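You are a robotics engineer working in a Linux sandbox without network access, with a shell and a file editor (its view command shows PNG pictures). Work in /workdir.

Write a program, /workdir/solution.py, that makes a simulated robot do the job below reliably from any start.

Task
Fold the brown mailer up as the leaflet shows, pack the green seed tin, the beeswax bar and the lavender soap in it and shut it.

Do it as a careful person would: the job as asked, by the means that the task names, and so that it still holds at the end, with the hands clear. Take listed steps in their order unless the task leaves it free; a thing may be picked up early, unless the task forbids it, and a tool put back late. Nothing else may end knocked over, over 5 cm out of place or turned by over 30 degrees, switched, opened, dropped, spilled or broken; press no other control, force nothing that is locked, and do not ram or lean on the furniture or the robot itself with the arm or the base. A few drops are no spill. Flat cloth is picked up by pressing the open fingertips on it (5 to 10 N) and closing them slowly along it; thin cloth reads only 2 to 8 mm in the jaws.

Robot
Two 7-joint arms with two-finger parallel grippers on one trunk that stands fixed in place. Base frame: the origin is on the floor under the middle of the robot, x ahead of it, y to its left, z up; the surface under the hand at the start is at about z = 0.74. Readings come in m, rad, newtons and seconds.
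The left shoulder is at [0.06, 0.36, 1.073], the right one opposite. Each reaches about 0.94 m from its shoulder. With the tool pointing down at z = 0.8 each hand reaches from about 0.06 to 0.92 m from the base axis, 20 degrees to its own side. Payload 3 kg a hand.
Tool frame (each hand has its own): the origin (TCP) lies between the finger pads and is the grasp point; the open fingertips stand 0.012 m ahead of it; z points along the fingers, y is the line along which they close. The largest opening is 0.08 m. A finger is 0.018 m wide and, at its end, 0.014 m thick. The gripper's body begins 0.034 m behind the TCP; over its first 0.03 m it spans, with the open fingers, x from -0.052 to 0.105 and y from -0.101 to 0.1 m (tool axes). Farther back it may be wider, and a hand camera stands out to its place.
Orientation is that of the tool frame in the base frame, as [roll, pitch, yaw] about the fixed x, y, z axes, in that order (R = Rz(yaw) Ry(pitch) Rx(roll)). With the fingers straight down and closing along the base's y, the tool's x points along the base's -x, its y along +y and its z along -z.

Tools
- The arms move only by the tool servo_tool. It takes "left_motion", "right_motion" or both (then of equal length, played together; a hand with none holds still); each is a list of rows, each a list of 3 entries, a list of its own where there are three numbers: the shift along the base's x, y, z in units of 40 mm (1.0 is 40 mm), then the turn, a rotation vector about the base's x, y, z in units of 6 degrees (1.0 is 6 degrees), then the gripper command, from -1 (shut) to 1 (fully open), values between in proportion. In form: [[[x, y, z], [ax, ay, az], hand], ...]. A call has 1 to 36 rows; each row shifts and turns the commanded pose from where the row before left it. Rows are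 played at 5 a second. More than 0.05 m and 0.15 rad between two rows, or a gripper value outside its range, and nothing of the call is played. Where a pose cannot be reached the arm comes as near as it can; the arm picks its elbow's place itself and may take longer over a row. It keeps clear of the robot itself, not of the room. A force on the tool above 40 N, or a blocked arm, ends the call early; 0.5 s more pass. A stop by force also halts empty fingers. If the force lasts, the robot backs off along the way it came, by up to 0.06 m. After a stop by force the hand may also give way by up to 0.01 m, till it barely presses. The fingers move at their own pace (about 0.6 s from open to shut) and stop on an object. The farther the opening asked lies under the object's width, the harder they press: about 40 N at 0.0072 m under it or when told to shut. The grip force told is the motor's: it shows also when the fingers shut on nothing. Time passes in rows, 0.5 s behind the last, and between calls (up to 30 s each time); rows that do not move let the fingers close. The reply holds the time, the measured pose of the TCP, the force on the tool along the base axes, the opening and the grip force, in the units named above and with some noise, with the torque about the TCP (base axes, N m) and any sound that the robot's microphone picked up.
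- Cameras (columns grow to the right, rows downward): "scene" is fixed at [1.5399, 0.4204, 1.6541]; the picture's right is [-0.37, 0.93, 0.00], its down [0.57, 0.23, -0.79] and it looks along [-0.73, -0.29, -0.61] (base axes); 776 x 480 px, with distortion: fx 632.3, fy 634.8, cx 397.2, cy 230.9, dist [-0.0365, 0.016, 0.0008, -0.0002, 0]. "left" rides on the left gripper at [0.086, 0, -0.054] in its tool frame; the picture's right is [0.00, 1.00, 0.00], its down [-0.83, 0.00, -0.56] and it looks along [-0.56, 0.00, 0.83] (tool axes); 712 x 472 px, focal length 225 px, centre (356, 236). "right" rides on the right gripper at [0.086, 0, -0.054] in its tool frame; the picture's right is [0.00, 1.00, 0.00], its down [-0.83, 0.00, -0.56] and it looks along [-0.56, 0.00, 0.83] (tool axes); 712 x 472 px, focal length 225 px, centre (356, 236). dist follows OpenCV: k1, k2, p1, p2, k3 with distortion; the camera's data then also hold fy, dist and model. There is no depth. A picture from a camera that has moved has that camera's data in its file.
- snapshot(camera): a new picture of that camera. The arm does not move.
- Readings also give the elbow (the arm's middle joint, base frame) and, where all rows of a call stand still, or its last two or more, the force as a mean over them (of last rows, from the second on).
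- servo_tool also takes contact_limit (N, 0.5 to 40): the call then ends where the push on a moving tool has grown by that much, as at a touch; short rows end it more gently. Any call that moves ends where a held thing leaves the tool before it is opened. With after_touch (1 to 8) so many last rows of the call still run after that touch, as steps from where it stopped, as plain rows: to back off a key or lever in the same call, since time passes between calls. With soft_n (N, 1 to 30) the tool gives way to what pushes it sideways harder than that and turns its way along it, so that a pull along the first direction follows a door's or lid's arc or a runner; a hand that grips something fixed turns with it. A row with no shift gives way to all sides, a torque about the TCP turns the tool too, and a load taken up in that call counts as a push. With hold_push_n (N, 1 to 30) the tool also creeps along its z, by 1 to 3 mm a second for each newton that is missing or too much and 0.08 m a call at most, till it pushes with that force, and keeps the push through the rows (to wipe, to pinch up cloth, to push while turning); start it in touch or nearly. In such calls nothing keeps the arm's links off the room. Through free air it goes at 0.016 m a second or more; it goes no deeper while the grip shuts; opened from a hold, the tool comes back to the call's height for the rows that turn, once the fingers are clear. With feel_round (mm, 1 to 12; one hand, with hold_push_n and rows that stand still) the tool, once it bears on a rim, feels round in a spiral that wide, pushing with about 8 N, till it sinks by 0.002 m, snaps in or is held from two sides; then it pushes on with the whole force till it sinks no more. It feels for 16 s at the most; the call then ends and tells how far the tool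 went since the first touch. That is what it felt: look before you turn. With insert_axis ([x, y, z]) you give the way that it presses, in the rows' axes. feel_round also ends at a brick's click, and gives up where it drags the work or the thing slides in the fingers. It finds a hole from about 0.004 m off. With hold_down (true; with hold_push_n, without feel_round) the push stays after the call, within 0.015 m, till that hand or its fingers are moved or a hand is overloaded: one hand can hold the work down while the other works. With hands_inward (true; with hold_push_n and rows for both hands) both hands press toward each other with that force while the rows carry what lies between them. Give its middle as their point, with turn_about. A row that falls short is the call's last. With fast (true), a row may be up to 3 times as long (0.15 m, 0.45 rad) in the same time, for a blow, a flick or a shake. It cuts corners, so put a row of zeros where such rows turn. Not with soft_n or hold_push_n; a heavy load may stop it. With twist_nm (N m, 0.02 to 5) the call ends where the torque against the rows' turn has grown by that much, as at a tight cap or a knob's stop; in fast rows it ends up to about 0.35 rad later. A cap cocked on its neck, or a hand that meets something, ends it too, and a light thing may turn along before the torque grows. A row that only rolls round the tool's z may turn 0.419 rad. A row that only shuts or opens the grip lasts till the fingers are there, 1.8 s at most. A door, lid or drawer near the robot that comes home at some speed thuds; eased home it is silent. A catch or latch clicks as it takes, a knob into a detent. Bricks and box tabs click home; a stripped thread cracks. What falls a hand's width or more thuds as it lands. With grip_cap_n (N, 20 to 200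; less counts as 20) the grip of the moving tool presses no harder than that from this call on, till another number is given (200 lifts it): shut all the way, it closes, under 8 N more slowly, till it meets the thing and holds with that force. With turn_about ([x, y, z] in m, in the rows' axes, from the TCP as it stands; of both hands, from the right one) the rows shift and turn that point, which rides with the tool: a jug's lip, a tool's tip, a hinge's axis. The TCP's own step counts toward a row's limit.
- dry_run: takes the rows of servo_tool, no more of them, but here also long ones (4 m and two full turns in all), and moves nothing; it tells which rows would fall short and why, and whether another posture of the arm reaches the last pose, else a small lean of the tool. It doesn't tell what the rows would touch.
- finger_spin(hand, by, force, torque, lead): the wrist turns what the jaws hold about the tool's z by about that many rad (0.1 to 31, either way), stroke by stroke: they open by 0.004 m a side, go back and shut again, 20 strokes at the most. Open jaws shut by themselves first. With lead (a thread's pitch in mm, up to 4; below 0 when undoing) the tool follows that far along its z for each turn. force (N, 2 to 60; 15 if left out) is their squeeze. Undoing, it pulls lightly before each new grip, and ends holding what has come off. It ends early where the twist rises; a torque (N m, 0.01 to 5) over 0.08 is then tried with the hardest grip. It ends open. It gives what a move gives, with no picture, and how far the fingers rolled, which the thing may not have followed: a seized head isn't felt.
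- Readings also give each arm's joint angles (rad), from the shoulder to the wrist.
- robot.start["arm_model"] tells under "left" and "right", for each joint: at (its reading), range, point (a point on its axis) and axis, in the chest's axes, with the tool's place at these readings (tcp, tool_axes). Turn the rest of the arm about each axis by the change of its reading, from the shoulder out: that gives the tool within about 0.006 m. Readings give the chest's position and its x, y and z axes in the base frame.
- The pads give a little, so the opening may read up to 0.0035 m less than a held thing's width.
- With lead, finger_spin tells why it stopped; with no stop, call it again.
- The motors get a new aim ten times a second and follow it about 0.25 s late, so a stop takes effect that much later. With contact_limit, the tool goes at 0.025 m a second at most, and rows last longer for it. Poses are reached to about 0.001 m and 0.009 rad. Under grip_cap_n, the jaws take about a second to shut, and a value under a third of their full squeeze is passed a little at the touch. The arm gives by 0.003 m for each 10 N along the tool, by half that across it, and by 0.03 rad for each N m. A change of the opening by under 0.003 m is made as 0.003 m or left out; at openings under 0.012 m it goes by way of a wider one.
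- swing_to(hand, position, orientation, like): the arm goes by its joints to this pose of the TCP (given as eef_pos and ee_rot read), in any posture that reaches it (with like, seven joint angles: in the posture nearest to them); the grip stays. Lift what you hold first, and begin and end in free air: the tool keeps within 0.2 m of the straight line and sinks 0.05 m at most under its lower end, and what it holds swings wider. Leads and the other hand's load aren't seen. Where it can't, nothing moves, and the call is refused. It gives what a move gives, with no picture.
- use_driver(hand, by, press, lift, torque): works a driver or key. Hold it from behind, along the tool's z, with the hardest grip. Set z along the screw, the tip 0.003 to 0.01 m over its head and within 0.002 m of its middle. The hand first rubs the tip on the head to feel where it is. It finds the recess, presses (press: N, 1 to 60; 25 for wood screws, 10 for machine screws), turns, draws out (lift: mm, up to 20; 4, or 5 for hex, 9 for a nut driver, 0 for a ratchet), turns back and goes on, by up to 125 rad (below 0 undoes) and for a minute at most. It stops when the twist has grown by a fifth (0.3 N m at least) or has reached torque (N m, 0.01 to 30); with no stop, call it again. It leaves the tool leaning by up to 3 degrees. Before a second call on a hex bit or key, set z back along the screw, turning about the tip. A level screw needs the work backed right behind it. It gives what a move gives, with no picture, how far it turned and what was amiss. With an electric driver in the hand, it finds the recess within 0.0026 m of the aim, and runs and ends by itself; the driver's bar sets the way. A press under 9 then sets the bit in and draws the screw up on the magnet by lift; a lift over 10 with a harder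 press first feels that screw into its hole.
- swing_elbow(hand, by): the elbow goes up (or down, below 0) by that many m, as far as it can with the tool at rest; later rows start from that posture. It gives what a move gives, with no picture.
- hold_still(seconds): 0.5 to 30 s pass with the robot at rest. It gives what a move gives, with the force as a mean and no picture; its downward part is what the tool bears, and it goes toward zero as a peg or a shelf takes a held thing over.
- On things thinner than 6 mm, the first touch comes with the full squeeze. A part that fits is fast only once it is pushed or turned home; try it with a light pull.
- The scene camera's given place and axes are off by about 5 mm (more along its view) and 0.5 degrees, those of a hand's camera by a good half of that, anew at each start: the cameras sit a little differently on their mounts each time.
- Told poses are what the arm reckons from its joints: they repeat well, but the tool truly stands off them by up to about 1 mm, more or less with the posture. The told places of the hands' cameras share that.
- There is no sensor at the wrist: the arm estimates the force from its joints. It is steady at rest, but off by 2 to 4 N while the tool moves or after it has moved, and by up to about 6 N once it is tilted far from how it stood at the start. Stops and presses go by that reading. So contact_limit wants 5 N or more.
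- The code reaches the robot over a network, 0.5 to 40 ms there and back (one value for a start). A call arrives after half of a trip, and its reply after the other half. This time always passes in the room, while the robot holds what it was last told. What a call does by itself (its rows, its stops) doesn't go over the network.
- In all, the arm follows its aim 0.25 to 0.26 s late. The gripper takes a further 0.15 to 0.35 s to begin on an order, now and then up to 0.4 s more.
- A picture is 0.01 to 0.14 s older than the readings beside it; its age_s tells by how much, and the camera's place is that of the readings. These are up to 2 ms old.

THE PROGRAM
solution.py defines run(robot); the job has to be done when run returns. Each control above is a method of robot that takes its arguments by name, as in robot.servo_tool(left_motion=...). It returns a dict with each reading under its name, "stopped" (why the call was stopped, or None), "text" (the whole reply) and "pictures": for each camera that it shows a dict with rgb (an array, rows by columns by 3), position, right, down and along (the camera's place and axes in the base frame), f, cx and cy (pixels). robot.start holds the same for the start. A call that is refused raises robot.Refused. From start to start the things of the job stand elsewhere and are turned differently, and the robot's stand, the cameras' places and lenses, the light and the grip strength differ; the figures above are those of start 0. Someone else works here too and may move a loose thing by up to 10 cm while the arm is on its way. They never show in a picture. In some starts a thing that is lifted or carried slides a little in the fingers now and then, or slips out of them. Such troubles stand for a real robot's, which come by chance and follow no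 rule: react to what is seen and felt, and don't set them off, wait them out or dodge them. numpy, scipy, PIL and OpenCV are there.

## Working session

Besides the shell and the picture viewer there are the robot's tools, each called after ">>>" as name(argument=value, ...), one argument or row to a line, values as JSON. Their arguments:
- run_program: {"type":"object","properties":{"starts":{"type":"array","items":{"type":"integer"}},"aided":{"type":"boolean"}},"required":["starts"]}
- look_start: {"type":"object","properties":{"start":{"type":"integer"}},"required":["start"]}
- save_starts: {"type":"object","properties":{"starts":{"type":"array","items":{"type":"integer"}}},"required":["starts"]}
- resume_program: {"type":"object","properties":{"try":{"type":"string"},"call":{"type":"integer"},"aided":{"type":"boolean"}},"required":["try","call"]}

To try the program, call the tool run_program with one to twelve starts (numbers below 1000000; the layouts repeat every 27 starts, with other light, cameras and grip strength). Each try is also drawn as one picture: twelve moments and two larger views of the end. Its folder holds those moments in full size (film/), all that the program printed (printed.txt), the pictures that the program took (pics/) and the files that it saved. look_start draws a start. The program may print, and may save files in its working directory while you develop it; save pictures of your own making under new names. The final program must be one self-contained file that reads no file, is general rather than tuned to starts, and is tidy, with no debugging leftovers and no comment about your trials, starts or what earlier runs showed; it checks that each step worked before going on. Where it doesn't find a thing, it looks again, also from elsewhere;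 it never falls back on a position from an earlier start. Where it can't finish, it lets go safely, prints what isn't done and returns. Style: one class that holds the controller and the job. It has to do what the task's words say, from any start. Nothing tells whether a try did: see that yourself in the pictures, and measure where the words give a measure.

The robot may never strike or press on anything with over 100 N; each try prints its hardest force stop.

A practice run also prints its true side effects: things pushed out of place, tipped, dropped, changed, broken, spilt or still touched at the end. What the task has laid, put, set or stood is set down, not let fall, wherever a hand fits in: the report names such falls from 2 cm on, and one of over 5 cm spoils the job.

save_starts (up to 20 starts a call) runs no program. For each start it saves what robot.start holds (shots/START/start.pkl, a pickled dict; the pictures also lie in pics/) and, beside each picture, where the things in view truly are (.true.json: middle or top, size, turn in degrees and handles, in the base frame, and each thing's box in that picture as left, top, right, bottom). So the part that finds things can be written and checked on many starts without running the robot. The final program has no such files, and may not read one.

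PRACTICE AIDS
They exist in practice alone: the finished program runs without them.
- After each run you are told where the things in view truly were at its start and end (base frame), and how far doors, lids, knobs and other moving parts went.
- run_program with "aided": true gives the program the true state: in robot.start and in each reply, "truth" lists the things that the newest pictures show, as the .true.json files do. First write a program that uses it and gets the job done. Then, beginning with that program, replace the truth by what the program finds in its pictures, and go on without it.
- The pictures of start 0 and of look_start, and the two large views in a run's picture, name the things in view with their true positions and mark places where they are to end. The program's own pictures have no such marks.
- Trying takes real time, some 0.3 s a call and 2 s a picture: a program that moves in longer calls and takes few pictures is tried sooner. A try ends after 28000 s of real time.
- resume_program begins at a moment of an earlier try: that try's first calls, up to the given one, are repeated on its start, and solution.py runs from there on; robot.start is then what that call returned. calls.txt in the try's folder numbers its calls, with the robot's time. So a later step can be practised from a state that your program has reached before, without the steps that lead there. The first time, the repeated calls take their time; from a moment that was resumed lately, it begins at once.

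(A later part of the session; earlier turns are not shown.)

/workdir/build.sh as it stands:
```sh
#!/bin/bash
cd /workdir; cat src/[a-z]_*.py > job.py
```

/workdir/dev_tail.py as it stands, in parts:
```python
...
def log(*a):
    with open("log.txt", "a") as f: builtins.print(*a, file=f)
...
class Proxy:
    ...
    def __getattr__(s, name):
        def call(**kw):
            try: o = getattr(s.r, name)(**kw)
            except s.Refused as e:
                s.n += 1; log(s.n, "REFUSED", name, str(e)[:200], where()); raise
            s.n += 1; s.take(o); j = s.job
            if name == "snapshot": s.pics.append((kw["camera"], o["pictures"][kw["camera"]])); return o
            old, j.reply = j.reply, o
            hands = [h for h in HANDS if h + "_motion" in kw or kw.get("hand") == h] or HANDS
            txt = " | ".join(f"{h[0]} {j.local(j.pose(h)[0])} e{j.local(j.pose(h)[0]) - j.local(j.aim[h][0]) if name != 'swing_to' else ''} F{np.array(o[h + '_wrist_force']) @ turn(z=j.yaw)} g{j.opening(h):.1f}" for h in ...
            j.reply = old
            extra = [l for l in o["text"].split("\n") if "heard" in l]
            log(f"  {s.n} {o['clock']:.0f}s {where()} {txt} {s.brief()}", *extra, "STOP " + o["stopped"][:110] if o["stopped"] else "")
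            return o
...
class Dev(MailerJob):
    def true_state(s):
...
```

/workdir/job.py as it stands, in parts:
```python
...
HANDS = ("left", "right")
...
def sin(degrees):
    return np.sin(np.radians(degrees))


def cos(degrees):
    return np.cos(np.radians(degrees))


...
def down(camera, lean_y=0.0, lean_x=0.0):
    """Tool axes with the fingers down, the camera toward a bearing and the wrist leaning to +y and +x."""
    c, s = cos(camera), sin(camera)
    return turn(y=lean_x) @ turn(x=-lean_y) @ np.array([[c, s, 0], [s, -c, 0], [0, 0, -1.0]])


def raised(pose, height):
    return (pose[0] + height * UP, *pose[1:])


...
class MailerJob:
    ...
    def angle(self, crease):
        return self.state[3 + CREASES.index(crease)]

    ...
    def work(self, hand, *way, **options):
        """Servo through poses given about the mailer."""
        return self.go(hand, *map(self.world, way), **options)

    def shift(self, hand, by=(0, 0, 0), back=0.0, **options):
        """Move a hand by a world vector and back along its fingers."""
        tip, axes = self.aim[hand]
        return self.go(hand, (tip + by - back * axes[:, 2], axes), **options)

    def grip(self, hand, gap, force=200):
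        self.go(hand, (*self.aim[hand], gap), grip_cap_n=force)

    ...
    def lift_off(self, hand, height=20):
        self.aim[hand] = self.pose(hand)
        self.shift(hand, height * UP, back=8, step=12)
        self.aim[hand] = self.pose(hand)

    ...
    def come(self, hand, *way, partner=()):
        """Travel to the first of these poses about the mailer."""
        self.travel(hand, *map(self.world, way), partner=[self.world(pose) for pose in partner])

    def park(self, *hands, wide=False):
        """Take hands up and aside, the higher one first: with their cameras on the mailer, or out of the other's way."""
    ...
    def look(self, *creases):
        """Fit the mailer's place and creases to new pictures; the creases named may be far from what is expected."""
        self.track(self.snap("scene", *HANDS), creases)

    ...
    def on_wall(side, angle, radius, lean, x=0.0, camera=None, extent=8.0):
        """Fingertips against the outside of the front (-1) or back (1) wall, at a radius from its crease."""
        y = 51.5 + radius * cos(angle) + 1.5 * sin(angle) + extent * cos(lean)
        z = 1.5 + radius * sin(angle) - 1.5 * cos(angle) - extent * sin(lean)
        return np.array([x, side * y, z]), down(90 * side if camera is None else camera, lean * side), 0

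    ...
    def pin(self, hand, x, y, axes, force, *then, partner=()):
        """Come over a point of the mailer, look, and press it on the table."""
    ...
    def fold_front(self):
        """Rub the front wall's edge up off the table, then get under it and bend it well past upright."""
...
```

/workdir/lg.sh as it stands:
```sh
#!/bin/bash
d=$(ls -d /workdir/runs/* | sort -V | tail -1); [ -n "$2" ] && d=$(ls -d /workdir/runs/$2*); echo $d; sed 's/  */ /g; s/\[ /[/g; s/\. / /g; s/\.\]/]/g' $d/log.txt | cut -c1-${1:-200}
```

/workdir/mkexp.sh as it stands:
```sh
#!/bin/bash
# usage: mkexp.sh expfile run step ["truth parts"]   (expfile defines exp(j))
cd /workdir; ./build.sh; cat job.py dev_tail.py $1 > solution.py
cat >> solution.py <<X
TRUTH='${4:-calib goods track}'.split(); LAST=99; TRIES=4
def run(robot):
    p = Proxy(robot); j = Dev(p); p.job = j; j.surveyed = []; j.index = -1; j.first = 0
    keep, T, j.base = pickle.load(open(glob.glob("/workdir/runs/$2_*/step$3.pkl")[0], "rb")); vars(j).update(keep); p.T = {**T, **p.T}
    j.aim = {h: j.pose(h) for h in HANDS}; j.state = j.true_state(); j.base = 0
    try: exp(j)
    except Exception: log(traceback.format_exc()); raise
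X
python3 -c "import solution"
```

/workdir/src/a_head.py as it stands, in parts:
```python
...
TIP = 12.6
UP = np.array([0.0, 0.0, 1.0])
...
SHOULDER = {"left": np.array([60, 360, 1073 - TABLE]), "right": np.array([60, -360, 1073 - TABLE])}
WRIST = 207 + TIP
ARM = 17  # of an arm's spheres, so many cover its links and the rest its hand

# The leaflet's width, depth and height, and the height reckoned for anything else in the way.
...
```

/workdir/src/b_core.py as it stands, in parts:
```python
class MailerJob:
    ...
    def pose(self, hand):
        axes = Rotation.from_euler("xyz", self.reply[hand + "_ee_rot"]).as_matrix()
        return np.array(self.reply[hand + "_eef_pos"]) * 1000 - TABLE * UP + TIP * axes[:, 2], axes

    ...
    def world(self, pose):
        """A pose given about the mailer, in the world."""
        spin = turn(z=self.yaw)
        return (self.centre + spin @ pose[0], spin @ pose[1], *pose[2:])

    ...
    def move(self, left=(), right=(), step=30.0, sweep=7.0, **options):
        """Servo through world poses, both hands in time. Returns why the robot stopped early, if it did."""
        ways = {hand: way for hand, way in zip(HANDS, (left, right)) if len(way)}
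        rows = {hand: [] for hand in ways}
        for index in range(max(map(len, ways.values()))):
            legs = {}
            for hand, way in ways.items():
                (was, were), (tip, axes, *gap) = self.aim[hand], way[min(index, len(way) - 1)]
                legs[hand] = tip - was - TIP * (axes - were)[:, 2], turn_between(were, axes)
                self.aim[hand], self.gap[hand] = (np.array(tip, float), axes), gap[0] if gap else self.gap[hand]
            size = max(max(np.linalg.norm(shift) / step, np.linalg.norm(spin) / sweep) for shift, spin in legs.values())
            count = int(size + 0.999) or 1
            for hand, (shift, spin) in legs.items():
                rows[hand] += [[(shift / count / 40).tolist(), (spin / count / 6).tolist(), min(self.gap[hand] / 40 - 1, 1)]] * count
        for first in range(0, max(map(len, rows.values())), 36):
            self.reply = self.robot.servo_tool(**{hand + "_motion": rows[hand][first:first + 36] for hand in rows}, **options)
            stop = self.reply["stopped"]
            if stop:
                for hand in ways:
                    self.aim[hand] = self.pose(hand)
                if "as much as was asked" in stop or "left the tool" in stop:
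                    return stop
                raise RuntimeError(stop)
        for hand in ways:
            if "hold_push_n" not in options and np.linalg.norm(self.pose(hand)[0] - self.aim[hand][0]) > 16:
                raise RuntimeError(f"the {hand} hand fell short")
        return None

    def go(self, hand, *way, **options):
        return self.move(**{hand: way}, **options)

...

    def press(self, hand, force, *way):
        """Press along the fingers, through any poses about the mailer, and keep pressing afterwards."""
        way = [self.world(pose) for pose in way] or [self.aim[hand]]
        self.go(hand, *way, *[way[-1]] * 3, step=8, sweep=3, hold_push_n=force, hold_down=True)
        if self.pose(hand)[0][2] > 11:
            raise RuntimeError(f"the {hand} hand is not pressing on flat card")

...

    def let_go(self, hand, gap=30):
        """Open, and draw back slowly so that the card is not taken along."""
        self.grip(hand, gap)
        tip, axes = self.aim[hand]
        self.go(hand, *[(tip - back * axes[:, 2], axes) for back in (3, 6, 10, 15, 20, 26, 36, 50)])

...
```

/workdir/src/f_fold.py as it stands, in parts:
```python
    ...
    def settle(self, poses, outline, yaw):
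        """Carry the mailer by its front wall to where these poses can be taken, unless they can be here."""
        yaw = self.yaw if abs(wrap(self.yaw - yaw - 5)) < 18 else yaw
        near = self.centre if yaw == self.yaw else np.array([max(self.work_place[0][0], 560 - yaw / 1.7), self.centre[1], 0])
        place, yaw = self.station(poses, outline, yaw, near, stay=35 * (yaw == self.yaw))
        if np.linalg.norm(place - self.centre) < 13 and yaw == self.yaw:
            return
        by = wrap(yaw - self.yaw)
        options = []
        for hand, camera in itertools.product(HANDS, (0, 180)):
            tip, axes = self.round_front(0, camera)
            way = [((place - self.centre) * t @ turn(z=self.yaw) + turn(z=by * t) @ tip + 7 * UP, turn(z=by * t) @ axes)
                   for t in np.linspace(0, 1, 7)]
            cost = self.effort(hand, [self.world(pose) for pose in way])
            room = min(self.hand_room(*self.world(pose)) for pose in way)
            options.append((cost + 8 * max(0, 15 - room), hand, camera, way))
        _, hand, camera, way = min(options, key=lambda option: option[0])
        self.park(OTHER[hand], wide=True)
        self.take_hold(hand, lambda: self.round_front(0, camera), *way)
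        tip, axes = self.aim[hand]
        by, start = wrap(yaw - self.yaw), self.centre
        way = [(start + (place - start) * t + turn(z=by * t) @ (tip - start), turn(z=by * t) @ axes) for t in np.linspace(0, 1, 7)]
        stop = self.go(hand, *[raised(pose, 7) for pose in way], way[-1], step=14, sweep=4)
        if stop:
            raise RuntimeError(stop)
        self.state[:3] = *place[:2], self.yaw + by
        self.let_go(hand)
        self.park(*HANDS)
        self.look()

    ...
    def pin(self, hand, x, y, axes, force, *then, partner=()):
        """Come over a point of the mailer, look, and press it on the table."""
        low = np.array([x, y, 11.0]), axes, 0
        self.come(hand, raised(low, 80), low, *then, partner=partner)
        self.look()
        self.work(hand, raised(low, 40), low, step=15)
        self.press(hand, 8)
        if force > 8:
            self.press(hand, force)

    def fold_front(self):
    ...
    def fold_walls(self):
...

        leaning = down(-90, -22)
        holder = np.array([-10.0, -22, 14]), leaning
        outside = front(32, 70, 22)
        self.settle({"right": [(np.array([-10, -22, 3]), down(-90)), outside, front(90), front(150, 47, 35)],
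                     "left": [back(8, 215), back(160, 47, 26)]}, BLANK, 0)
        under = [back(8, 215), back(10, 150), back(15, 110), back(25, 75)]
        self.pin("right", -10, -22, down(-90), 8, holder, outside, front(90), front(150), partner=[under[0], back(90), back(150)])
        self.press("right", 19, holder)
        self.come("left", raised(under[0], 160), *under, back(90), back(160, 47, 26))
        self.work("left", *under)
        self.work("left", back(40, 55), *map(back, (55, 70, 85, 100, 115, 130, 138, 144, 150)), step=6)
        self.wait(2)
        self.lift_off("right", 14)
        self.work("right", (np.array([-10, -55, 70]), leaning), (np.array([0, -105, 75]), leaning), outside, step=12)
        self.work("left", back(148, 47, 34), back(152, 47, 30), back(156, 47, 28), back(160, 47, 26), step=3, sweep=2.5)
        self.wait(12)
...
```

```bash
cd /workdir; ./lg.sh 230 062 | sed -n '/== step 2/,/== step 4/p' | sed 's/<lay_out//; s/<fold_front//; s/<push_round/<pr/'; diff <(cut -d' ' -f1,2,4 runs/062_start14/calls.txt | head -194) <(cut -d' ' -f1,2,4 runs/063_start14/calls.txt | head -194) | head -20
```

```text
== step 2 laying the blank out at call 56
 57 93s travel:447<park:471:1044 l [133.3 -213 300 ] e F[1.1 -0.2 0.3] g76.6 
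 58 97s travel:447:1046 r [0.1 37.6 72.8] e F[1.5 -1.1 -1.3] g80.0 
 59 98s travel:456:1046 r [0.1 36.3 73.7] e[0.1 -0.7 0.7] F[1.3 0.1 -0.7] g0.0 
 62 LOOK look:694:1047 moved [0 0 0]
 63 100s lay_out:1048 r [-0.4 36 9.6] e[-0.4 -1 0.6] F[1.5 0.3 1.4] g0.0 
 64 101s press:408:1049 r [0.7 36 3.6] e[0.7 -1 -5.4] F[0.2 0.8 1.2] g0.0 
 65 105s lay_out:1052 r [71.6 -36.1 3.5] e[-1.1 -1.7 -5.5] F[-0.1 0.4 8.7] g0.0 x=581 y=19 
 68 LOOK look:694:1054 moved [15.3 -12 0 ]
 69 107s lift_off:414:1043 r [23.4 19.7 60.1] e[1.2 -0.4 -1.3] F[0.9 -0.5 1.6] g0.0 
 70 108s travel:447<park:471:1044 l [92.8 -219.2 300 ] e F[-0.1 1.6 -1.3] g76.6 
 71 109s travel:447:1046 r [0 37 73.1] e F[1.1 -0.1 -0.5] g0.0 
 74 LOOK look:694:1047 moved [-0.2 0.2 0.1]
 75 111s lay_out:1048 r [-0.1 37.6 9 ] e[-0.1 0.6 0 ] F[2.9 0 0.4] g0.0 
 76 112s press:408:1049 r [-0.4 35.9 3.4] e[-0.4 -1.1 -5.6] F[5.5 1.2 6.5] g0.0 
 77 113s lay_out:1052 r [15.8 25.9 3.6] e[-2.5 -0.5 -5.4] F[-2.2 0.2 6 ] g0.0 x=568 y=30 
 80 LOOK look:694:1054 moved [2.4 -0.6 -0.1]
 81 117s travel:447<pr:1090:1056 l [160.1 -74.1 150.3] e F[0 -1.4 -1.3] g76.6 
 82 119s travel:456<pr:1090:1056 l [160.3 -74.5 51.1] e[0 -0.5 -0.1] F[-0.7 0.6 -0.9] g0.0 
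 83 127s push_round:1091:1056 l [-67.6 -133.4 1.1] e[101.2 -75.9 -90.1] F[0.7 0.1 -1.4] g0.0 x=604 y=-7 yaw=120 
 84 132s push_round:1091:1056 l [-168.5 -57.2 91 ] e[0.3 0.3 -0.2] F[2.1 -1 -1.2] g0.0 
 87 LOOK look:694<pr:1093:1056 moved [15.3 19.3 65.5]
 88 134s lift_off:414:1043 r [24.4 38.8 58.2] e[-0 0.5 -3.1] F[1.9 0.7 -1.3] g0.0 
 89 136s travel:445<park:471:1044 l [-9.3 -153.9 350.4] e[0 1.1 0.4] F[1.6 -0.9 -0.8] g0.0 
 90 139s travel:447<park:471:1044 l [240.8 -42.7 350.6] e F[-0 -2.2 -0.6] g0.0 
 91 140s travel:456<park:471:1044 l [241.8 -42.8 299.7] e[0.6 -0 -0.3] F[0.6 -0.5 0.3] g0.0 
 92 141s travel:447:1046 r [0.1 37.3 73.8] e F[0.5 2.1 0.7] g0.0 
 95 LOOK look:694:1047 moved [-0.4 0 0 ]
 96 143s lay_out:1048 r [-0.6 37.3 8.1] e[-0.6 0.3 -0.9] F[-0.3 0.1 1.7] g0.0 
 97 144s press:408:1049 r [0 36.2 3.5] e[0 -0.8 -5.5] F[0 1 4.4] g0.0 
 98 146s lay_out:1052 r [24.8 36.6 3.5] e[-0.3 -0.8 -5.5] F[-2.9 2.3 4.8] g0.0 x=598 y=5 
 101 LOOK look:694:1054 moved [6.2 -7.6 0 ]
 102 149s travel:447<pr:1090:1056 l [195.4 71 51.5] e F[0.5 -0.9 -0.7] g0.0 
 103 156s push_round:1091:1056 l [93.2 -126.8 1.8] e[96.6 21.3 -89.4] F[1.4 -0.7 -1.3] g0.0 x=606 y=-51 yaw=55 STOP stopped in row 34 (right hand): the force on the tool passed its limit at 40 N (the readings are from afte
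TROUBLE RuntimeError('stopped in row 34 (right hand): the force on the tool passed its limit at 40 N (the readings are from after the stop); the commanded pose is now the measured one') move:381<go:388<pr:1091:1056
-- laying the blank out: x=606 y=-51 yaw=55 est [598.2 5.2 120.2 0 0 0 -0 0 0 0 -0 -0 0 0 0 0 0 0 0 ]
 104 156s grip:400<let_go:419<recover:1470 r [12.1 36.4 3.6] e[0.3 -0.4 0 ] F[0.2 0.1 -0.5] g0.0 
 105 159s let_go:421<recover:1470 r [6.4 39.9 52.8] e[0.3 -0.3 -0.3] F[0.9 1.3 0.2] g0.0 
 106 160s recover:1471 r [6 40 103] e[-0.1 -0.2 -0.1] F[2.2 1.2 -2 ] g0.0 
 107 161s grip:400<let_go:419<recover:1470 l [94 -127.1 1.2] e[0.1 0.1 0.2] F[-0.3 0.5 -0.1] g0.0 
 108 163s let_go:421<recover:1470 l [94.2 -127.5 51.3] e[0.1 -0.3 0.3] F[1.1 0.2 -2.3] g0.0 
 109 164s recover:1471 l [94.4 -127.5 101.2] e[0.3 -0.3 0.2] F[1.7 -0.6 -0.8] g0.0 
 112 LOOK look:694<recover:1472 moved [7.6 -56.6 -65.2]
 113 166s travel:447<park:471<recover:1473 r [-238 -61.6 300.3] e F[1 2.3 1.6] g0.0 
 114 168s travel:447<park:471<recover:1473 l [139.5 202.1 299.7] e F[0.1 0.8 -1 ] g0.0 
 117 LOOK look:694<recover:1474 moved [0 0 -0]
 118 171s travel:447:1046 r [-0.3 37.2 73.1] e F[-1.6 0.2 1.2] g0.0 
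 121 LOOK look:694:1047 moved [0 0 0]
 122 173s lay_out:1048 r [-0.1 36.1 8.8] e[-0.1 -0.9 -0.2] F[-0.1 1.4 2.3] g0.0 
 123 174s press:408:1049 r [0.6 36.2 4.4] e[0.6 -0.8 -4.6] F[-0 1.4 1.9] g0.0 
 124 176s lay_out:1052 r [13.3 65.9 3.5] e[1.1 -0.5 -5.5] F[-0.5 -0.3 5.8] g0.0 x=597 y=-34 
 127 LOOK look:694:1054 moved [6.7 -7 -0.3]
 128 178s travel:447<pr:1090:1056 l [195.2 69.7 51.2] e F[0.6 2.1 1.5] g0.0 
 129 185s push_round:1091:1056 l [166.6 -54.8 91.2] e[-0.2 -0.8 0 ] F[1.4 -0 -3 ] g0.0 x=583 y=-57 yaw=25 
 132 LOOK look:694<pr:1093:1056 moved [14.1 -6.7 9.5]
 133 187s lift_off:414:1043 r [1 59.3 59.6] e[-0.2 -0.2 -1.9] F[0.4 0.2 0.9] g0.0 
 134 188s travel:445<park:471:1044 l [195.3 50.4 260.2] e[1 -0.4 0.2] F[-0.6 0.9 -1.8] g0.0 
 135 191s travel:447<park:471:1044 l [40.5 235.1 300.1] e F[1.6 1.7 -0.1] g0.0 
 136 192s travel:447:1046 r [0.2 37.2 73.3] e F[-1.3 3.7 0.5] g0.0 
 139 LOOK look:694:1047 moved [-0.2 0 -0.1]
 140 194s lay_out:1048 r [-0.5 36.6 8.8] e[-0.5 -0.4 -0.2] F[1.2 1.1 0.4] g0.0 
 141 195s press:408:1049 r [0.1 38.1 3.5] e[0.1 1.1 -5.5] F[-0.6 -1.1 6.6] g0.2 
 142 196s lay_out:1052 r [1.8 58.5 3.5] e[0.5 0.2 -5.5] F[0.7 -2.5 4.6] g0.0 x=577 y=-41 
 145 LOOK look:694:1054 moved [1.7 -1.5 -0.4]
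 146 199s travel:447<pr:1090:1056 l [-104 223.8 51.2] e F[-0.1 1.6 0.6] g0.0 
 147 204s push_round:1091:1056 l [-20.7 252.3 91.7] e[-0.5 0.9 0.5] F[-1 0.5 -1.9] g0.0 x=568 y=-46 yaw=3 
 150 LOOK look:694<pr:1093:1056 moved [7.8 -1.6 3.2]
 151 206s lift_off:414:1058 r [-7.2 43 58.5] e[-0.7 -0.4 -3 ] F[-2.1 0.3 -0.7] g0.0 
 152 207s travel:447<park:471:1059 l [-47.2 233 300.5] e F[-1.2 -0.2 -1.6] g0.0 
 153 210s travel:447<park:471:1059 r [-72.3 -226 300.3] e F[0 2 0.4] g0.0 
 156 LOOK look:694:1060 moved [0 0 0]
-- laying the blank out: x=568 y=-46 yaw=3 est [568 -46.4 3.2 0 0 0 -0.2 0 0.1 0 -0 0 0 0 0.1 0 -0 0 0.1]
== ok laying the blank out tries 2 real 199s
== step 3 raising the front wall at call 156
 157 213s travel:447<pin:1100:1115 l [-24.4 12 91 ] e F[-0.7 1 2 ] g0.0 
 160 LOOK look:694<pin:1101:1115 moved [0 0 0]
 161 214s pin:1102:1115 l [-24.8 12.4 11.2] e[0.2 0.4 0.2] F[-0.7 0.6 1.7] g0.0 
 162 216s press:408<pin:1103:1115 l [-25.5 9 5.6] e[-0.5 -3 -5.4] F[-1.1 2.1 3.7] g0.0 
 163 217s press:408<pin:1105:1115 l [-24.4 7.4 5.2] e[0.6 -4.6 -5.8] F[-2.8 6.2 16.6] g0.0 y=-48 
 164 220s travel:447:1117 r [30.1 -128.8 60.9] e F[0 0.5 0.9] g0.0 x=570 
 167 LOOK look:694:1118 moved [1.6 -2 0.1]
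 168 222s fold_front:1119 r [29.6 -129.7 0.6] e[-0.4 -0.2 -0.2] F[-0.6 1.9 0.7] g0.0 
 169 226s fold_front:1120 r [30.9 -116.4 24.9] e[0.9 -5 -0.6] F[0.3 -7.4 -1.6] g0.0 fw=24 
 170 230s wait:403:1121 l [-25.6 9.8 5.1] e[0.9 -4.3 -5.9] F[-3.3 7.2 18.1] g0.0 | r [31 -116.3 25.1] e[1 -4.9 -0.4] F[0.4 -7.3 -1.2] g0.0 
 171 233s fold_front:1122 r [29.8 -133.2 52.2] e[-0.2 -0.5 -0.2] F[-2.3 1.1 0.6] g0.0 fw=10 
 172 236s travel:447:1128 r [29.6 -130.5 52.3] e F[-0.4 -0.3 -0.7] g0.0 
 173 237s fold_front:1129 r [30.4 -131.7 1.9] e[0.4 -0.2 -0 ] F[-2.5 -0.5 1.4] g0.0 
 174 245s fold_front:1130 r [31 -28.1 30.3] e[1 0.1 1.6] F[-2.2 -2.4 4.7] g0.2 fw=133 y=-46 yaw=5 
 175 251s wait:403:1131 l [-24.9 10 5.2] e[1.5 -4.1 -5.8] F[-2.2 6.4 17.5] g0.0 | r [31 -28.1 30.2] e[1 0.1 1.5] F[-1.7 -2 4.2] g0.2 
 176 254s fold_front:1132 r [30.1 -107 74.3] e[0.1 -0.1 -0.3] F[-0.1 -0.2 -1.7] g0.0 fw=78 
 177 256s lift_off:414:1134 l [-26.9 11.2 74.8] e[-1.9 -1.6 -7.8] F[1 1.8 -1 ] g0.0 
 178 258s travel:447<park:471:1135 l [-46.9 233.1 300.5] e F[0.2 1.1 -1.3] g0.0 
 179 261s travel:447<park:471:1135 r [-73 -226.4 299.9] e F[-0.9 1 -1.7] g0.0 
 182 LOOK look:694:1136 moved [0.6 2 1.5]
-- raising the front wall: fw=78 x=570 y=-46 yaw=5 est [570.2 -46.4 4.8 77.6 0 0 -0.2 0 0.1 0 -0 0 0 0 0.1 0 -0 0 0.1]
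== ok raising the front wall tries 1 real 74s
== step 4 creasing the back wall at call 182
81,194c81,194
< 81 117.4 swing_to
< 82 119.0 servo_tool
< 83 126.8 servo_tool
< 84 132.3 servo_tool
< 85 132.4 snapshot
< 86 132.4 snapshot
< 87 132.5 snapshot
< 88 134.1 servo_tool
< 89 136.3 servo_tool
< 90 139.2 swing_to
< 91 140.1 servo_tool
< 92 141.2 swing_to
< 93 141.3 snapshot
< 94 141.3 snapshot
< 95 141.4 snapshot
< 96 143.0 servo_tool
< 97 144.3 servo_tool
< 98 145.8 servo_tool
< 99 145.9 snapshot
```

```bash
cd /workdir
cat > x1.py <<'E'
def exp(j):
    j.gap = {"left": 0, "right": 36}
    j.lift_off("left", 70); j.park(*HANDS); j.look()
    def rub(angle, radius=53.5): return j.on_wall(-1, angle, radius, -1, 30, 0, 12)
    def bend(angle, radius=45, lean=24): return j.on_wall(-1, angle, radius, lean, 30, extent=10)
    j.pin("left", -25, 12, down(90, 22), 19, partner=[rub(0.5), bend(35, 48, 20), bend(138)])
    j.come("right", raised(rub(0.5, 66), 60), rub(0.5), rub(28))
    for r in (55.5, 54.5, 53.5, 52.5, 51, 49.5):
        j.state = j.true_state(); log("RUB", r)
        j.work("right", raised(rub(0.5, 66), 10), rub(0.5, 66), step=12)
        j.work("right", rub(0.5, r), rub(0.5, r), step=2.5)
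        j.work("right", *[rub(a, r) for a in (4, 8, 12, 16)], step=2.5)
        j.work("right", rub(12, 60), rub(6, 70), step=6)
    j.lift_off("right", 60); j.lift_off("left", 70); j.park(*HANDS); j.look()
    j.fold_front()
    j.pin("left", -65, 84, down(90, 22), 18)
    first = True
    for h, force in [(34, 200), (24, 200), (42, 200), (34, 20), (24, 20), (42, 20), (30,200), (38,200), (34, 200), (20, 200)]:
        def swung(angle, lean):
            return np.array([60, 51.5 - 103 * cos(angle) + h * sin(lean), 1.5 + 103 * sin(angle) + h * cos(lean)]), down(0, lean)
        j.state = j.true_state(); log("TRY", h, force)
        if j.angle("front") < 40: return
        way = [swung(*values) for values in ((10, -4), (20, -2), (35, 0), (50, 2), (65, 3), (80, 4), (90, 5), (96, 6))]
        if first: j.come("right", raised(swung(0, -4), 70), *way[::2]); first = False
        j.work("right", (*raised(swung(0, -4), 45), 60), swung(0, -4), step=12)
        j.grip("right", 0, force)
        j.work("right", *way[:4], *way[2::-1], swung(0, -4), step=10)
        j.grip("right", 40)
        j.shift("right", back=45, step=10)
E
./mkexp.sh x1.py 062 04
```

```text
(no output)
```

>>> resume_program(
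  try="062_start14",
  call=194,
  aided=true,
)

```text
start 14: the program crashed; ended at 312 s after 29 calls; force stops 1, the hardest at 40 N; side effects: swap box is still touched; picture: runs/064_start14/film.png
truly, at the start (base frame, m): brown mailer middle [0.621, -0.043, 0.742], turned 172.0 degrees; green seed tin middle [0.871, 0.072, 0.748], turned 52.0 degrees; brown mailer inside top [0.621, -0.047, 0.743], turned 172.0 degrees; beeswax bar middle [0.893, -0.077, 0.748], turned 81.0 degrees; lavender soap middle [0.347, -0.061, 0.749], turned -107.0 degrees; mailer leaflet middle [0.632, -0.403, 0.873], turned 174.0 degrees; brown mailer front wall middle [0.633, 0.037, 0.742], turned to 0.0 degrees (shut 90.0, open 0.0); brown mailer right front ear middle [0.522, 0.052, 0.742], turned to -0.0 degrees (shut 90.0, open 0.0); brown mailer tuck flap middle [0.587, -0.275, 0.742], turned to -0.0 degrees (shut 90.0, open 0.0); brown mailer right lid wing middle [0.496, -0.186, 0.742], turned to 0.0 degrees (shut 90.0, open 0.0); brown mailer left front ear middle [0.744, 0.019, 0.742], turned to -0.0 degrees (shut 90.0, open 0.0); brown mailer lid middle [0.598, -0.201, 0.742], turned to 0.0 degrees (shut 90.0, open 0.0); brown mailer right back ear middle [0.499, -0.105, 0.741], turned to 0.0 degrees (shut 90.0, open 0.0); brown mailer back wall middle [0.61, -0.123, 0.741], turned to 0.0 degrees (shut 90.0, open 0.0); brown mailer left lid wing middle [0.7, -0.216, 0.742], turned to 0.0 degrees (shut 90.0, open 0.0); brown mailer right outer wall middle [0.5, -0.025, 0.742], turned to -0.0 degrees (shut 90.0, open 0.0)
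truly, at the end (base frame, m): brown mailer middle [0.572, -0.046, 0.741], turned 6.0 degrees; green seed tin middle [0.315, 0.13, 0.748], turned -128.0 degrees; brown mailer inside top [0.571, -0.042, 0.743], turned 6.0 degrees; beeswax bar middle [0.3, -0.11, 0.748], turned 80.0 degrees; lavender soap middle [0.347, -0.185, 0.749], turned -107.0 degrees; brown mailer front wall middle [0.58, -0.126, 0.743], turned to 2.3 degrees (shut 90.0, open 0.0); brown mailer back wall middle [0.563, 0.034, 0.742], turned to 0.0 degrees (shut 90.0, open 0.0); brown mailer right front ear middle [0.692, -0.113, 0.743], turned to 0.2 degrees (shut 90.0, open 0.0); brown mailer left outer wall middle [0.45, -0.059, 0.742], turned to 0.1 degrees (shut 90.0, open 0.0); brown mailer left back ear middle [0.452, 0.02, 0.742], turned to 0.1 degrees (shut 90.0, open 0.0); brown mailer left front ear middle [0.469, -0.137, 0.743], turned to 0.0 degrees (shut 90.0, open 0.0); brown mailer left wall top middle [0.418, -0.063, 0.742], turned to -0.0 degrees (shut 90.0, open 0.0); brown mailer right outer wall middle [0.694, -0.033, 0.742], turned to 0.0 degrees (shut 90.0, open 0.0); brown mailer lid middle [0.555, 0.112, 0.742], turned to 0.0 degrees (shut 90.0, open 0.0); brown mailer right back ear middle [0.675, 0.044, 0.742], turned to 0.1 degrees (shut 90.0, open 0.0); brown mailer left inner wall middle [0.387, -0.066, 0.742], turned to 0.0 degrees (shut 90.0, open 0.0)
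truly, parts that move: brown mailer front wall turns from 90 (shut) to 0 (open) degrees: 0 at the start, 0 to 16.5 on the way, 2.3 at the end; brown mailer right front ear turns from 90 (shut) to 0 (open) degrees: -0 at the start, -0 to 0.2 on the way, 0.2 at the end; brown mailer tuck flap turns from 90 (shut) to 0 (open) degrees: -0 at the start, -0.1 to -0 on the way, -0.1 at the end; brown mailer right lid wing turns from 90 (shut) to 0 (open) degrees: 0 at the start, 0 to 0 on the way, 0 at the end; brown mailer left front ear turns from 90 (shut) to 0 (open) degrees: -0 at the start, -0 to -0 on the way, 0 at the end; brown mailer lid turns from 90 (shut) to 0 (open) degrees: 0 at the start, 0 to 0 on the way, 0 at the end; brown mailer right back ear turns from 90 (shut) to 0 (open) degrees: 0 at the start, 0 to 0.1 on the way, 0.1 at the end; brown mailer back wall turns from 90 (shut) to 0 (open) degrees: 0 at the start, 0 to 0 on the way, 0 at the end
Traceback (most recent call last):
  File "solution.py", line 1659, in run
    try: exp(j)
         ~~~^^^
  File "solution.py", line 1635, in exp
    j.work("right", rub(0.5, r), rub(0.5, r), step=2.5)
    ~~~~~~^^^^^^^^^^^^^^^^^^^^^^^^^^^^^^^^^^^^^^^^^^^^^
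  File "solution.py", line 392, in work
    return self.go(hand, *map(self.world, way), **options)
           ~~~~~~~^^^^^^^^^^^^^^^^^^^^^^^^^^^^^^^^^^^^^^^^
  File "solution.py", line 388, in go
    return self.move(**{hand: way}, **options)
           ~~~~~~~~~^^^^^^^^^^^^^^^^^^^^^^^^^^
  File "solution.py", line 381, in move
    raise RuntimeError(stop)
RuntimeError: stopped in row 7 (left hand): the force on the tool passed its limit at 40 N (the readings are from after the stop); the commanded pose is now the measured one
```

```bash
cd /workdir; ./lg.sh | grep -v "travel\|LOOK" | cut -c1-150
```

```text
/workdir/runs/064_start14
 1 274s lift_off:414 l [-65.3 83.2 76.7] e[-0.8 -1.6 -6 ] F[0.8 0.7 -0.7] g0.0 fw=3 x=570 y=-47 yaw=5 
 11 283s pin:1102 l [-24.6 12.7 11 ] e[0.4 0.7 0 ] F[-1.2 1.5 0.1] g0.0 
 12 284s press:408<pin:1103 l [-24.2 9.7 5.6] e[0.8 -2.3 -5.4] F[0.7 2.8 2.3] g0.0 
 13 286s press:408<pin:1105 l [-23.2 8.3 5.2] e[1.8 -3.7 -5.8] F[-4.3 9.2 16.4] g0.0 
RUB 55.5
 16 291s r [29.7 -129.6 0.1] e[-0.3 -0.1 -0.7] F[-1.4 0 -0.5] g0.0 
 17 293s r [30.2 -123.4 0.5] e[0.2 -4.4 -0.2] F[-1.3 -8.2 -0.1] g0.0 
 18 295s r [30.4 -120.7 13.8] e[0.4 -3.4 -1.8] F[-0.8 -5.7 -3.9] g0.0 fw=16 
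 19 296s r [29.7 -133.2 7.8] e[-0.3 0.1 0.3] F[-2.2 0.8 -0.2] g0.0 fw=3 
RUB 54.5
 20 297s r [29.5 -129.7 0.4] e[-0.5 -0.2 -0.4] F[-1.7 1.2 -0.4] g0.0 
 21 299s r [30.4 -122.5 0.2] e[0.4 -4.5 -0.5] F[-0.7 -6.9 0.5] g0.0 x=572 
 22 301s r [30.6 -119.9 13.8] e[0.6 -3.6 -1.5] F[-0.4 -6 -3 ] g0.0 fw=16 
 23 303s r [30 -133.7 7.4] e[0 -0.4 -0.1] F[-1.5 3.3 2.1] g0.0 fw=3 
RUB 53.5
 24 304s r [30 -130.1 0.9] e[0 -0.6 0.1] F[-1.4 2.4 1.1] g0.0 
 25 305s r [31.3 -122.4 0.4] e[1.3 -5.3 -0.3] F[-0.6 -8.8 0.7] g0.0 
 26 307s r [31.3 -119.7 13.2] e[1.3 -4.4 -1.8] F[2 -7.1 -3.8] g0.0 fw=16 
 27 309s r [30.9 -134.1 7.9] e[0.9 -0.8 0.4] F[-0.3 2.8 -1.7] g0.0 fw=3 
RUB 52.5
 28 310s r [30.1 -130 0.7] e[0.1 -0.5 -0.1] F[-2.4 1.1 -1 ] g0.0 
 29 312s r [30.9 -123.2 0.9] e[0.9 -7.2 0.2] F[-2.5 0.6 0 ] g0.0 STOP stopped in row 7 (left hand): the force on the tool passed its limit at 40 N (th
Traceback (most recent call last):
 File "solution.py", line 1659, in run
 try: exp(j)
 ~~~^^^
 File "solution.py", line 1635, in exp
 j.work("right", rub(0.5, r), rub(0.5, r), step=2.5)
 ~~~~~~^^^^^^^^^^^^^^^^^^^^^^^^^^^^^^^^^^^^^^^^^^^^^
 File "solution.py", line 392, in work
 return self.go(hand, *map(self.world, way), **options)
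 ~~~~~~~^^^^^^^^^^^^^^^^^^^^^^^^^^^^^^^^^^^^^^^^
 File "solution.py", line 388, in go
 return self.move(**{hand: way}, **options)
 ~~~~~~~~~^^^^^^^^^^^^^^^^^^^^^^^^^^
 File "solution.py", line 381, in move
 raise RuntimeError(stop)
RuntimeError: stopped in row 7 (left hand): the force on the tool passed its limit at 40 N (the readings are from after the stop); the commanded pose 
```

```bash
cd /workdir && python3 - <<'E'
import re
p='src/b_core.py'; s=open(p).read()
a=s.index('    def press('); b=s.index('    def let_go(')
s=s[:a]+'''    def press(self, hand, force, axes=None):
        """Press the fingertips straight down on flat card, by aiming so far under it that the arm gives."""
        tip, were = self.aim[hand]
        for _ in range(2):
            level = min(self.pose(hand)[0][2], 5.5)
            self.go(hand, (np.array([*tip[:2], level - force / STIFFNESS]), were if axes is None else axes), step=4, sweep=3)
        if self.pose(hand)[0][2] > 10:
            raise RuntimeError(f"the {hand} hand is not pressing on flat card")

    def lift_off(self, hand, height=20):
        tip, axes = self.aim[hand]
        self.go(hand, (np.array([*tip[:2], 10]), axes), (np.array([*tip[:2], 10 + height]), axes), step=12)

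'''+s[b:]
s=s.replace('''if "hold_push_n" not in options and np.linalg''','if np.linalg')
open(p,'w').write(s)
p='src/a_head.py'; s=open(p).read()
s=s.replace('''WRIST = 207 + TIP
''','''WRIST = 207 + TIP
STIFFNESS = 2.6  # newtons for each mm by which a hand is held off its aim
''')
open(p,'w').write(s)
p='src/f_fold.py'; s=open(p).read()
s=s.replace('''        self.press(hand, 8)
        if force > 8:
            self.press(hand, force)
''','''        self.press(hand, force)
''')
s=s.replace('self.press("right", 19, holder)','self.press("right", 19, self.world(holder)[1])')
open(p,'w').write(s)
p='dev_tail.py'; s=open(p).read()
s=s.replace('''or kw.get("hand") == h] or HANDS''','''or kw.get("hand") == h or name == "servo_tool" and j.aim[h][0][2] < 3] or HANDS''')
open(p,'w').write(s)
s=open('x1.py').read().replace('(55.5, 54.5, 53.5, 52.5, 51, 49.5)','(57.5, 56.5, 55.5, 53.5, 51.5, 49.5)').replace('''    j.lift_off("left", 70); j.park(*HANDS); j.look()
    def rub''','''    j.shift("left", 70 * UP, back=8); j.aim["left"] = j.pose("left"); j.park(*HANDS); j.look()
    def rub''')
open('x1.py','w').write(s)
E
./mkexp.sh x1.py 062 04
```

```text
(no output)
```

>>> resume_program(
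  try="062_start14",
  call=194,
  aided=true,
)

```text
start 14: the program ran to its end; ended at 503 s after 130 calls; force stops 0; side effects: swap box back is still touched; picture: runs/065_start14/film.png
truly, at the start (base frame, m): brown mailer middle [0.621, -0.043, 0.742], turned 172.0 degrees; green seed tin middle [0.871, 0.072, 0.748], turned 52.0 degrees; brown mailer inside top [0.621, -0.047, 0.743], turned 172.0 degrees; beeswax bar middle [0.893, -0.077, 0.748], turned 81.0 degrees; lavender soap middle [0.347, -0.061, 0.749], turned -107.0 degrees; mailer leaflet middle [0.632, -0.403, 0.873], turned 174.0 degrees; brown mailer front wall middle [0.633, 0.037, 0.742], turned to 0.0 degrees (shut 90.0, open 0.0); brown mailer right front ear middle [0.522, 0.052, 0.742], turned to -0.0 degrees (shut 90.0, open 0.0); brown mailer tuck flap middle [0.587, -0.275, 0.742], turned to -0.0 degrees (shut 90.0, open 0.0); brown mailer right lid wing middle [0.496, -0.186, 0.742], turned to 0.0 degrees (shut 90.0, open 0.0); brown mailer left front ear middle [0.744, 0.019, 0.742], turned to -0.0 degrees (shut 90.0, open 0.0); brown mailer lid middle [0.598, -0.201, 0.742], turned to 0.0 degrees (shut 90.0, open 0.0); brown mailer right back ear middle [0.499, -0.105, 0.741], turned to 0.0 degrees (shut 90.0, open 0.0); brown mailer back wall middle [0.61, -0.123, 0.741], turned to 0.0 degrees (shut 90.0, open 0.0); brown mailer left lid wing middle [0.7, -0.216, 0.742], turned to 0.0 degrees (shut 90.0, open 0.0); brown mailer right outer wall middle [0.5, -0.025, 0.742], turned to -0.0 degrees (shut 90.0, open 0.0)
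truly, at the end (base frame, m): brown mailer middle [0.576, -0.038, 0.751], turned 10.0 degrees; green seed tin middle [0.315, 0.13, 0.748], turned -128.0 degrees; brown mailer inside top [0.576, -0.034, 0.752], turned 10.0 degrees; beeswax bar middle [0.3, -0.11, 0.748], turned 80.0 degrees; lavender soap middle [0.347, -0.185, 0.749], turned -107.0 degrees; brown mailer left back ear middle [0.452, 0.019, 0.742], turned to 0.6 degrees (shut 90.0, open 0.0); brown mailer right front ear middle [0.698, -0.08, 0.786], turned to 0.1 degrees (shut 90.0, open 0.0); brown mailer front wall middle [0.587, -0.1, 0.787], turned to 54.1 degrees (shut 90.0, open 0.0); brown mailer back wall middle [0.563, 0.04, 0.742], turned to 10.9 degrees (shut 90.0, open 0.0); brown mailer left lid wing middle [0.447, 0.1, 0.743], turned to 0.9 degrees (shut 90.0, open 0.0); brown mailer lid middle [0.549, 0.118, 0.742], turned to 0.9 degrees (shut 90.0, open 0.0); brown mailer left outer wall middle [0.456, -0.059, 0.752], turned to 2.1 degrees (shut 90.0, open 0.0); brown mailer right outer wall middle [0.697, -0.017, 0.752], turned to 1.0 degrees (shut 90.0, open 0.0); brown mailer left wall top middle [0.424, -0.065, 0.753], turned to -0.1 degrees (shut 90.0, open 0.0); brown mailer right wall top middle [0.729, -0.011, 0.752], turned to -0.0 degrees (shut 90.0, open 0.0); brown mailer left inner wall middle [0.393, -0.07, 0.754], turned to -0.0 degrees (shut 90.0, open 0.0)
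truly, parts that move: brown mailer front wall turns from 90 (shut) to 0 (open) degrees: 0 at the start, 0 to 133.1 on the way, 54.1 at the end; brown mailer right front ear turns from 90 (shut) to 0 (open) degrees: -0 at the start, -0 to 0.2 on the way, 0.1 at the end; brown mailer tuck flap turns from 90 (shut) to 0 (open) degrees: -0 at the start, -0.1 to -0 on the way, -0.1 at the end; brown mailer right lid wing turns from 90 (shut) to 0 (open) degrees: 0 at the start, 0 to 0 on the way, 0 at the end; brown mailer left front ear turns from 90 (shut) to 0 (open) degrees: -0 at the start, -0 to -0 on the way, 0 at the end; brown mailer lid turns from 90 (shut) to 0 (open) degrees: 0 at the start, 0 to 0.9 on the way, 0.9 at the end; brown mailer right back ear turns from 90 (shut) to 0 (open) degrees: 0 at the start, 0 to 0.1 on the way, 0.1 at the end; brown mailer back wall turns from 90 (shut) to 0 (open) degrees: 0 at the start, 0 to 14.7 on the way, 10.9 at the end
```

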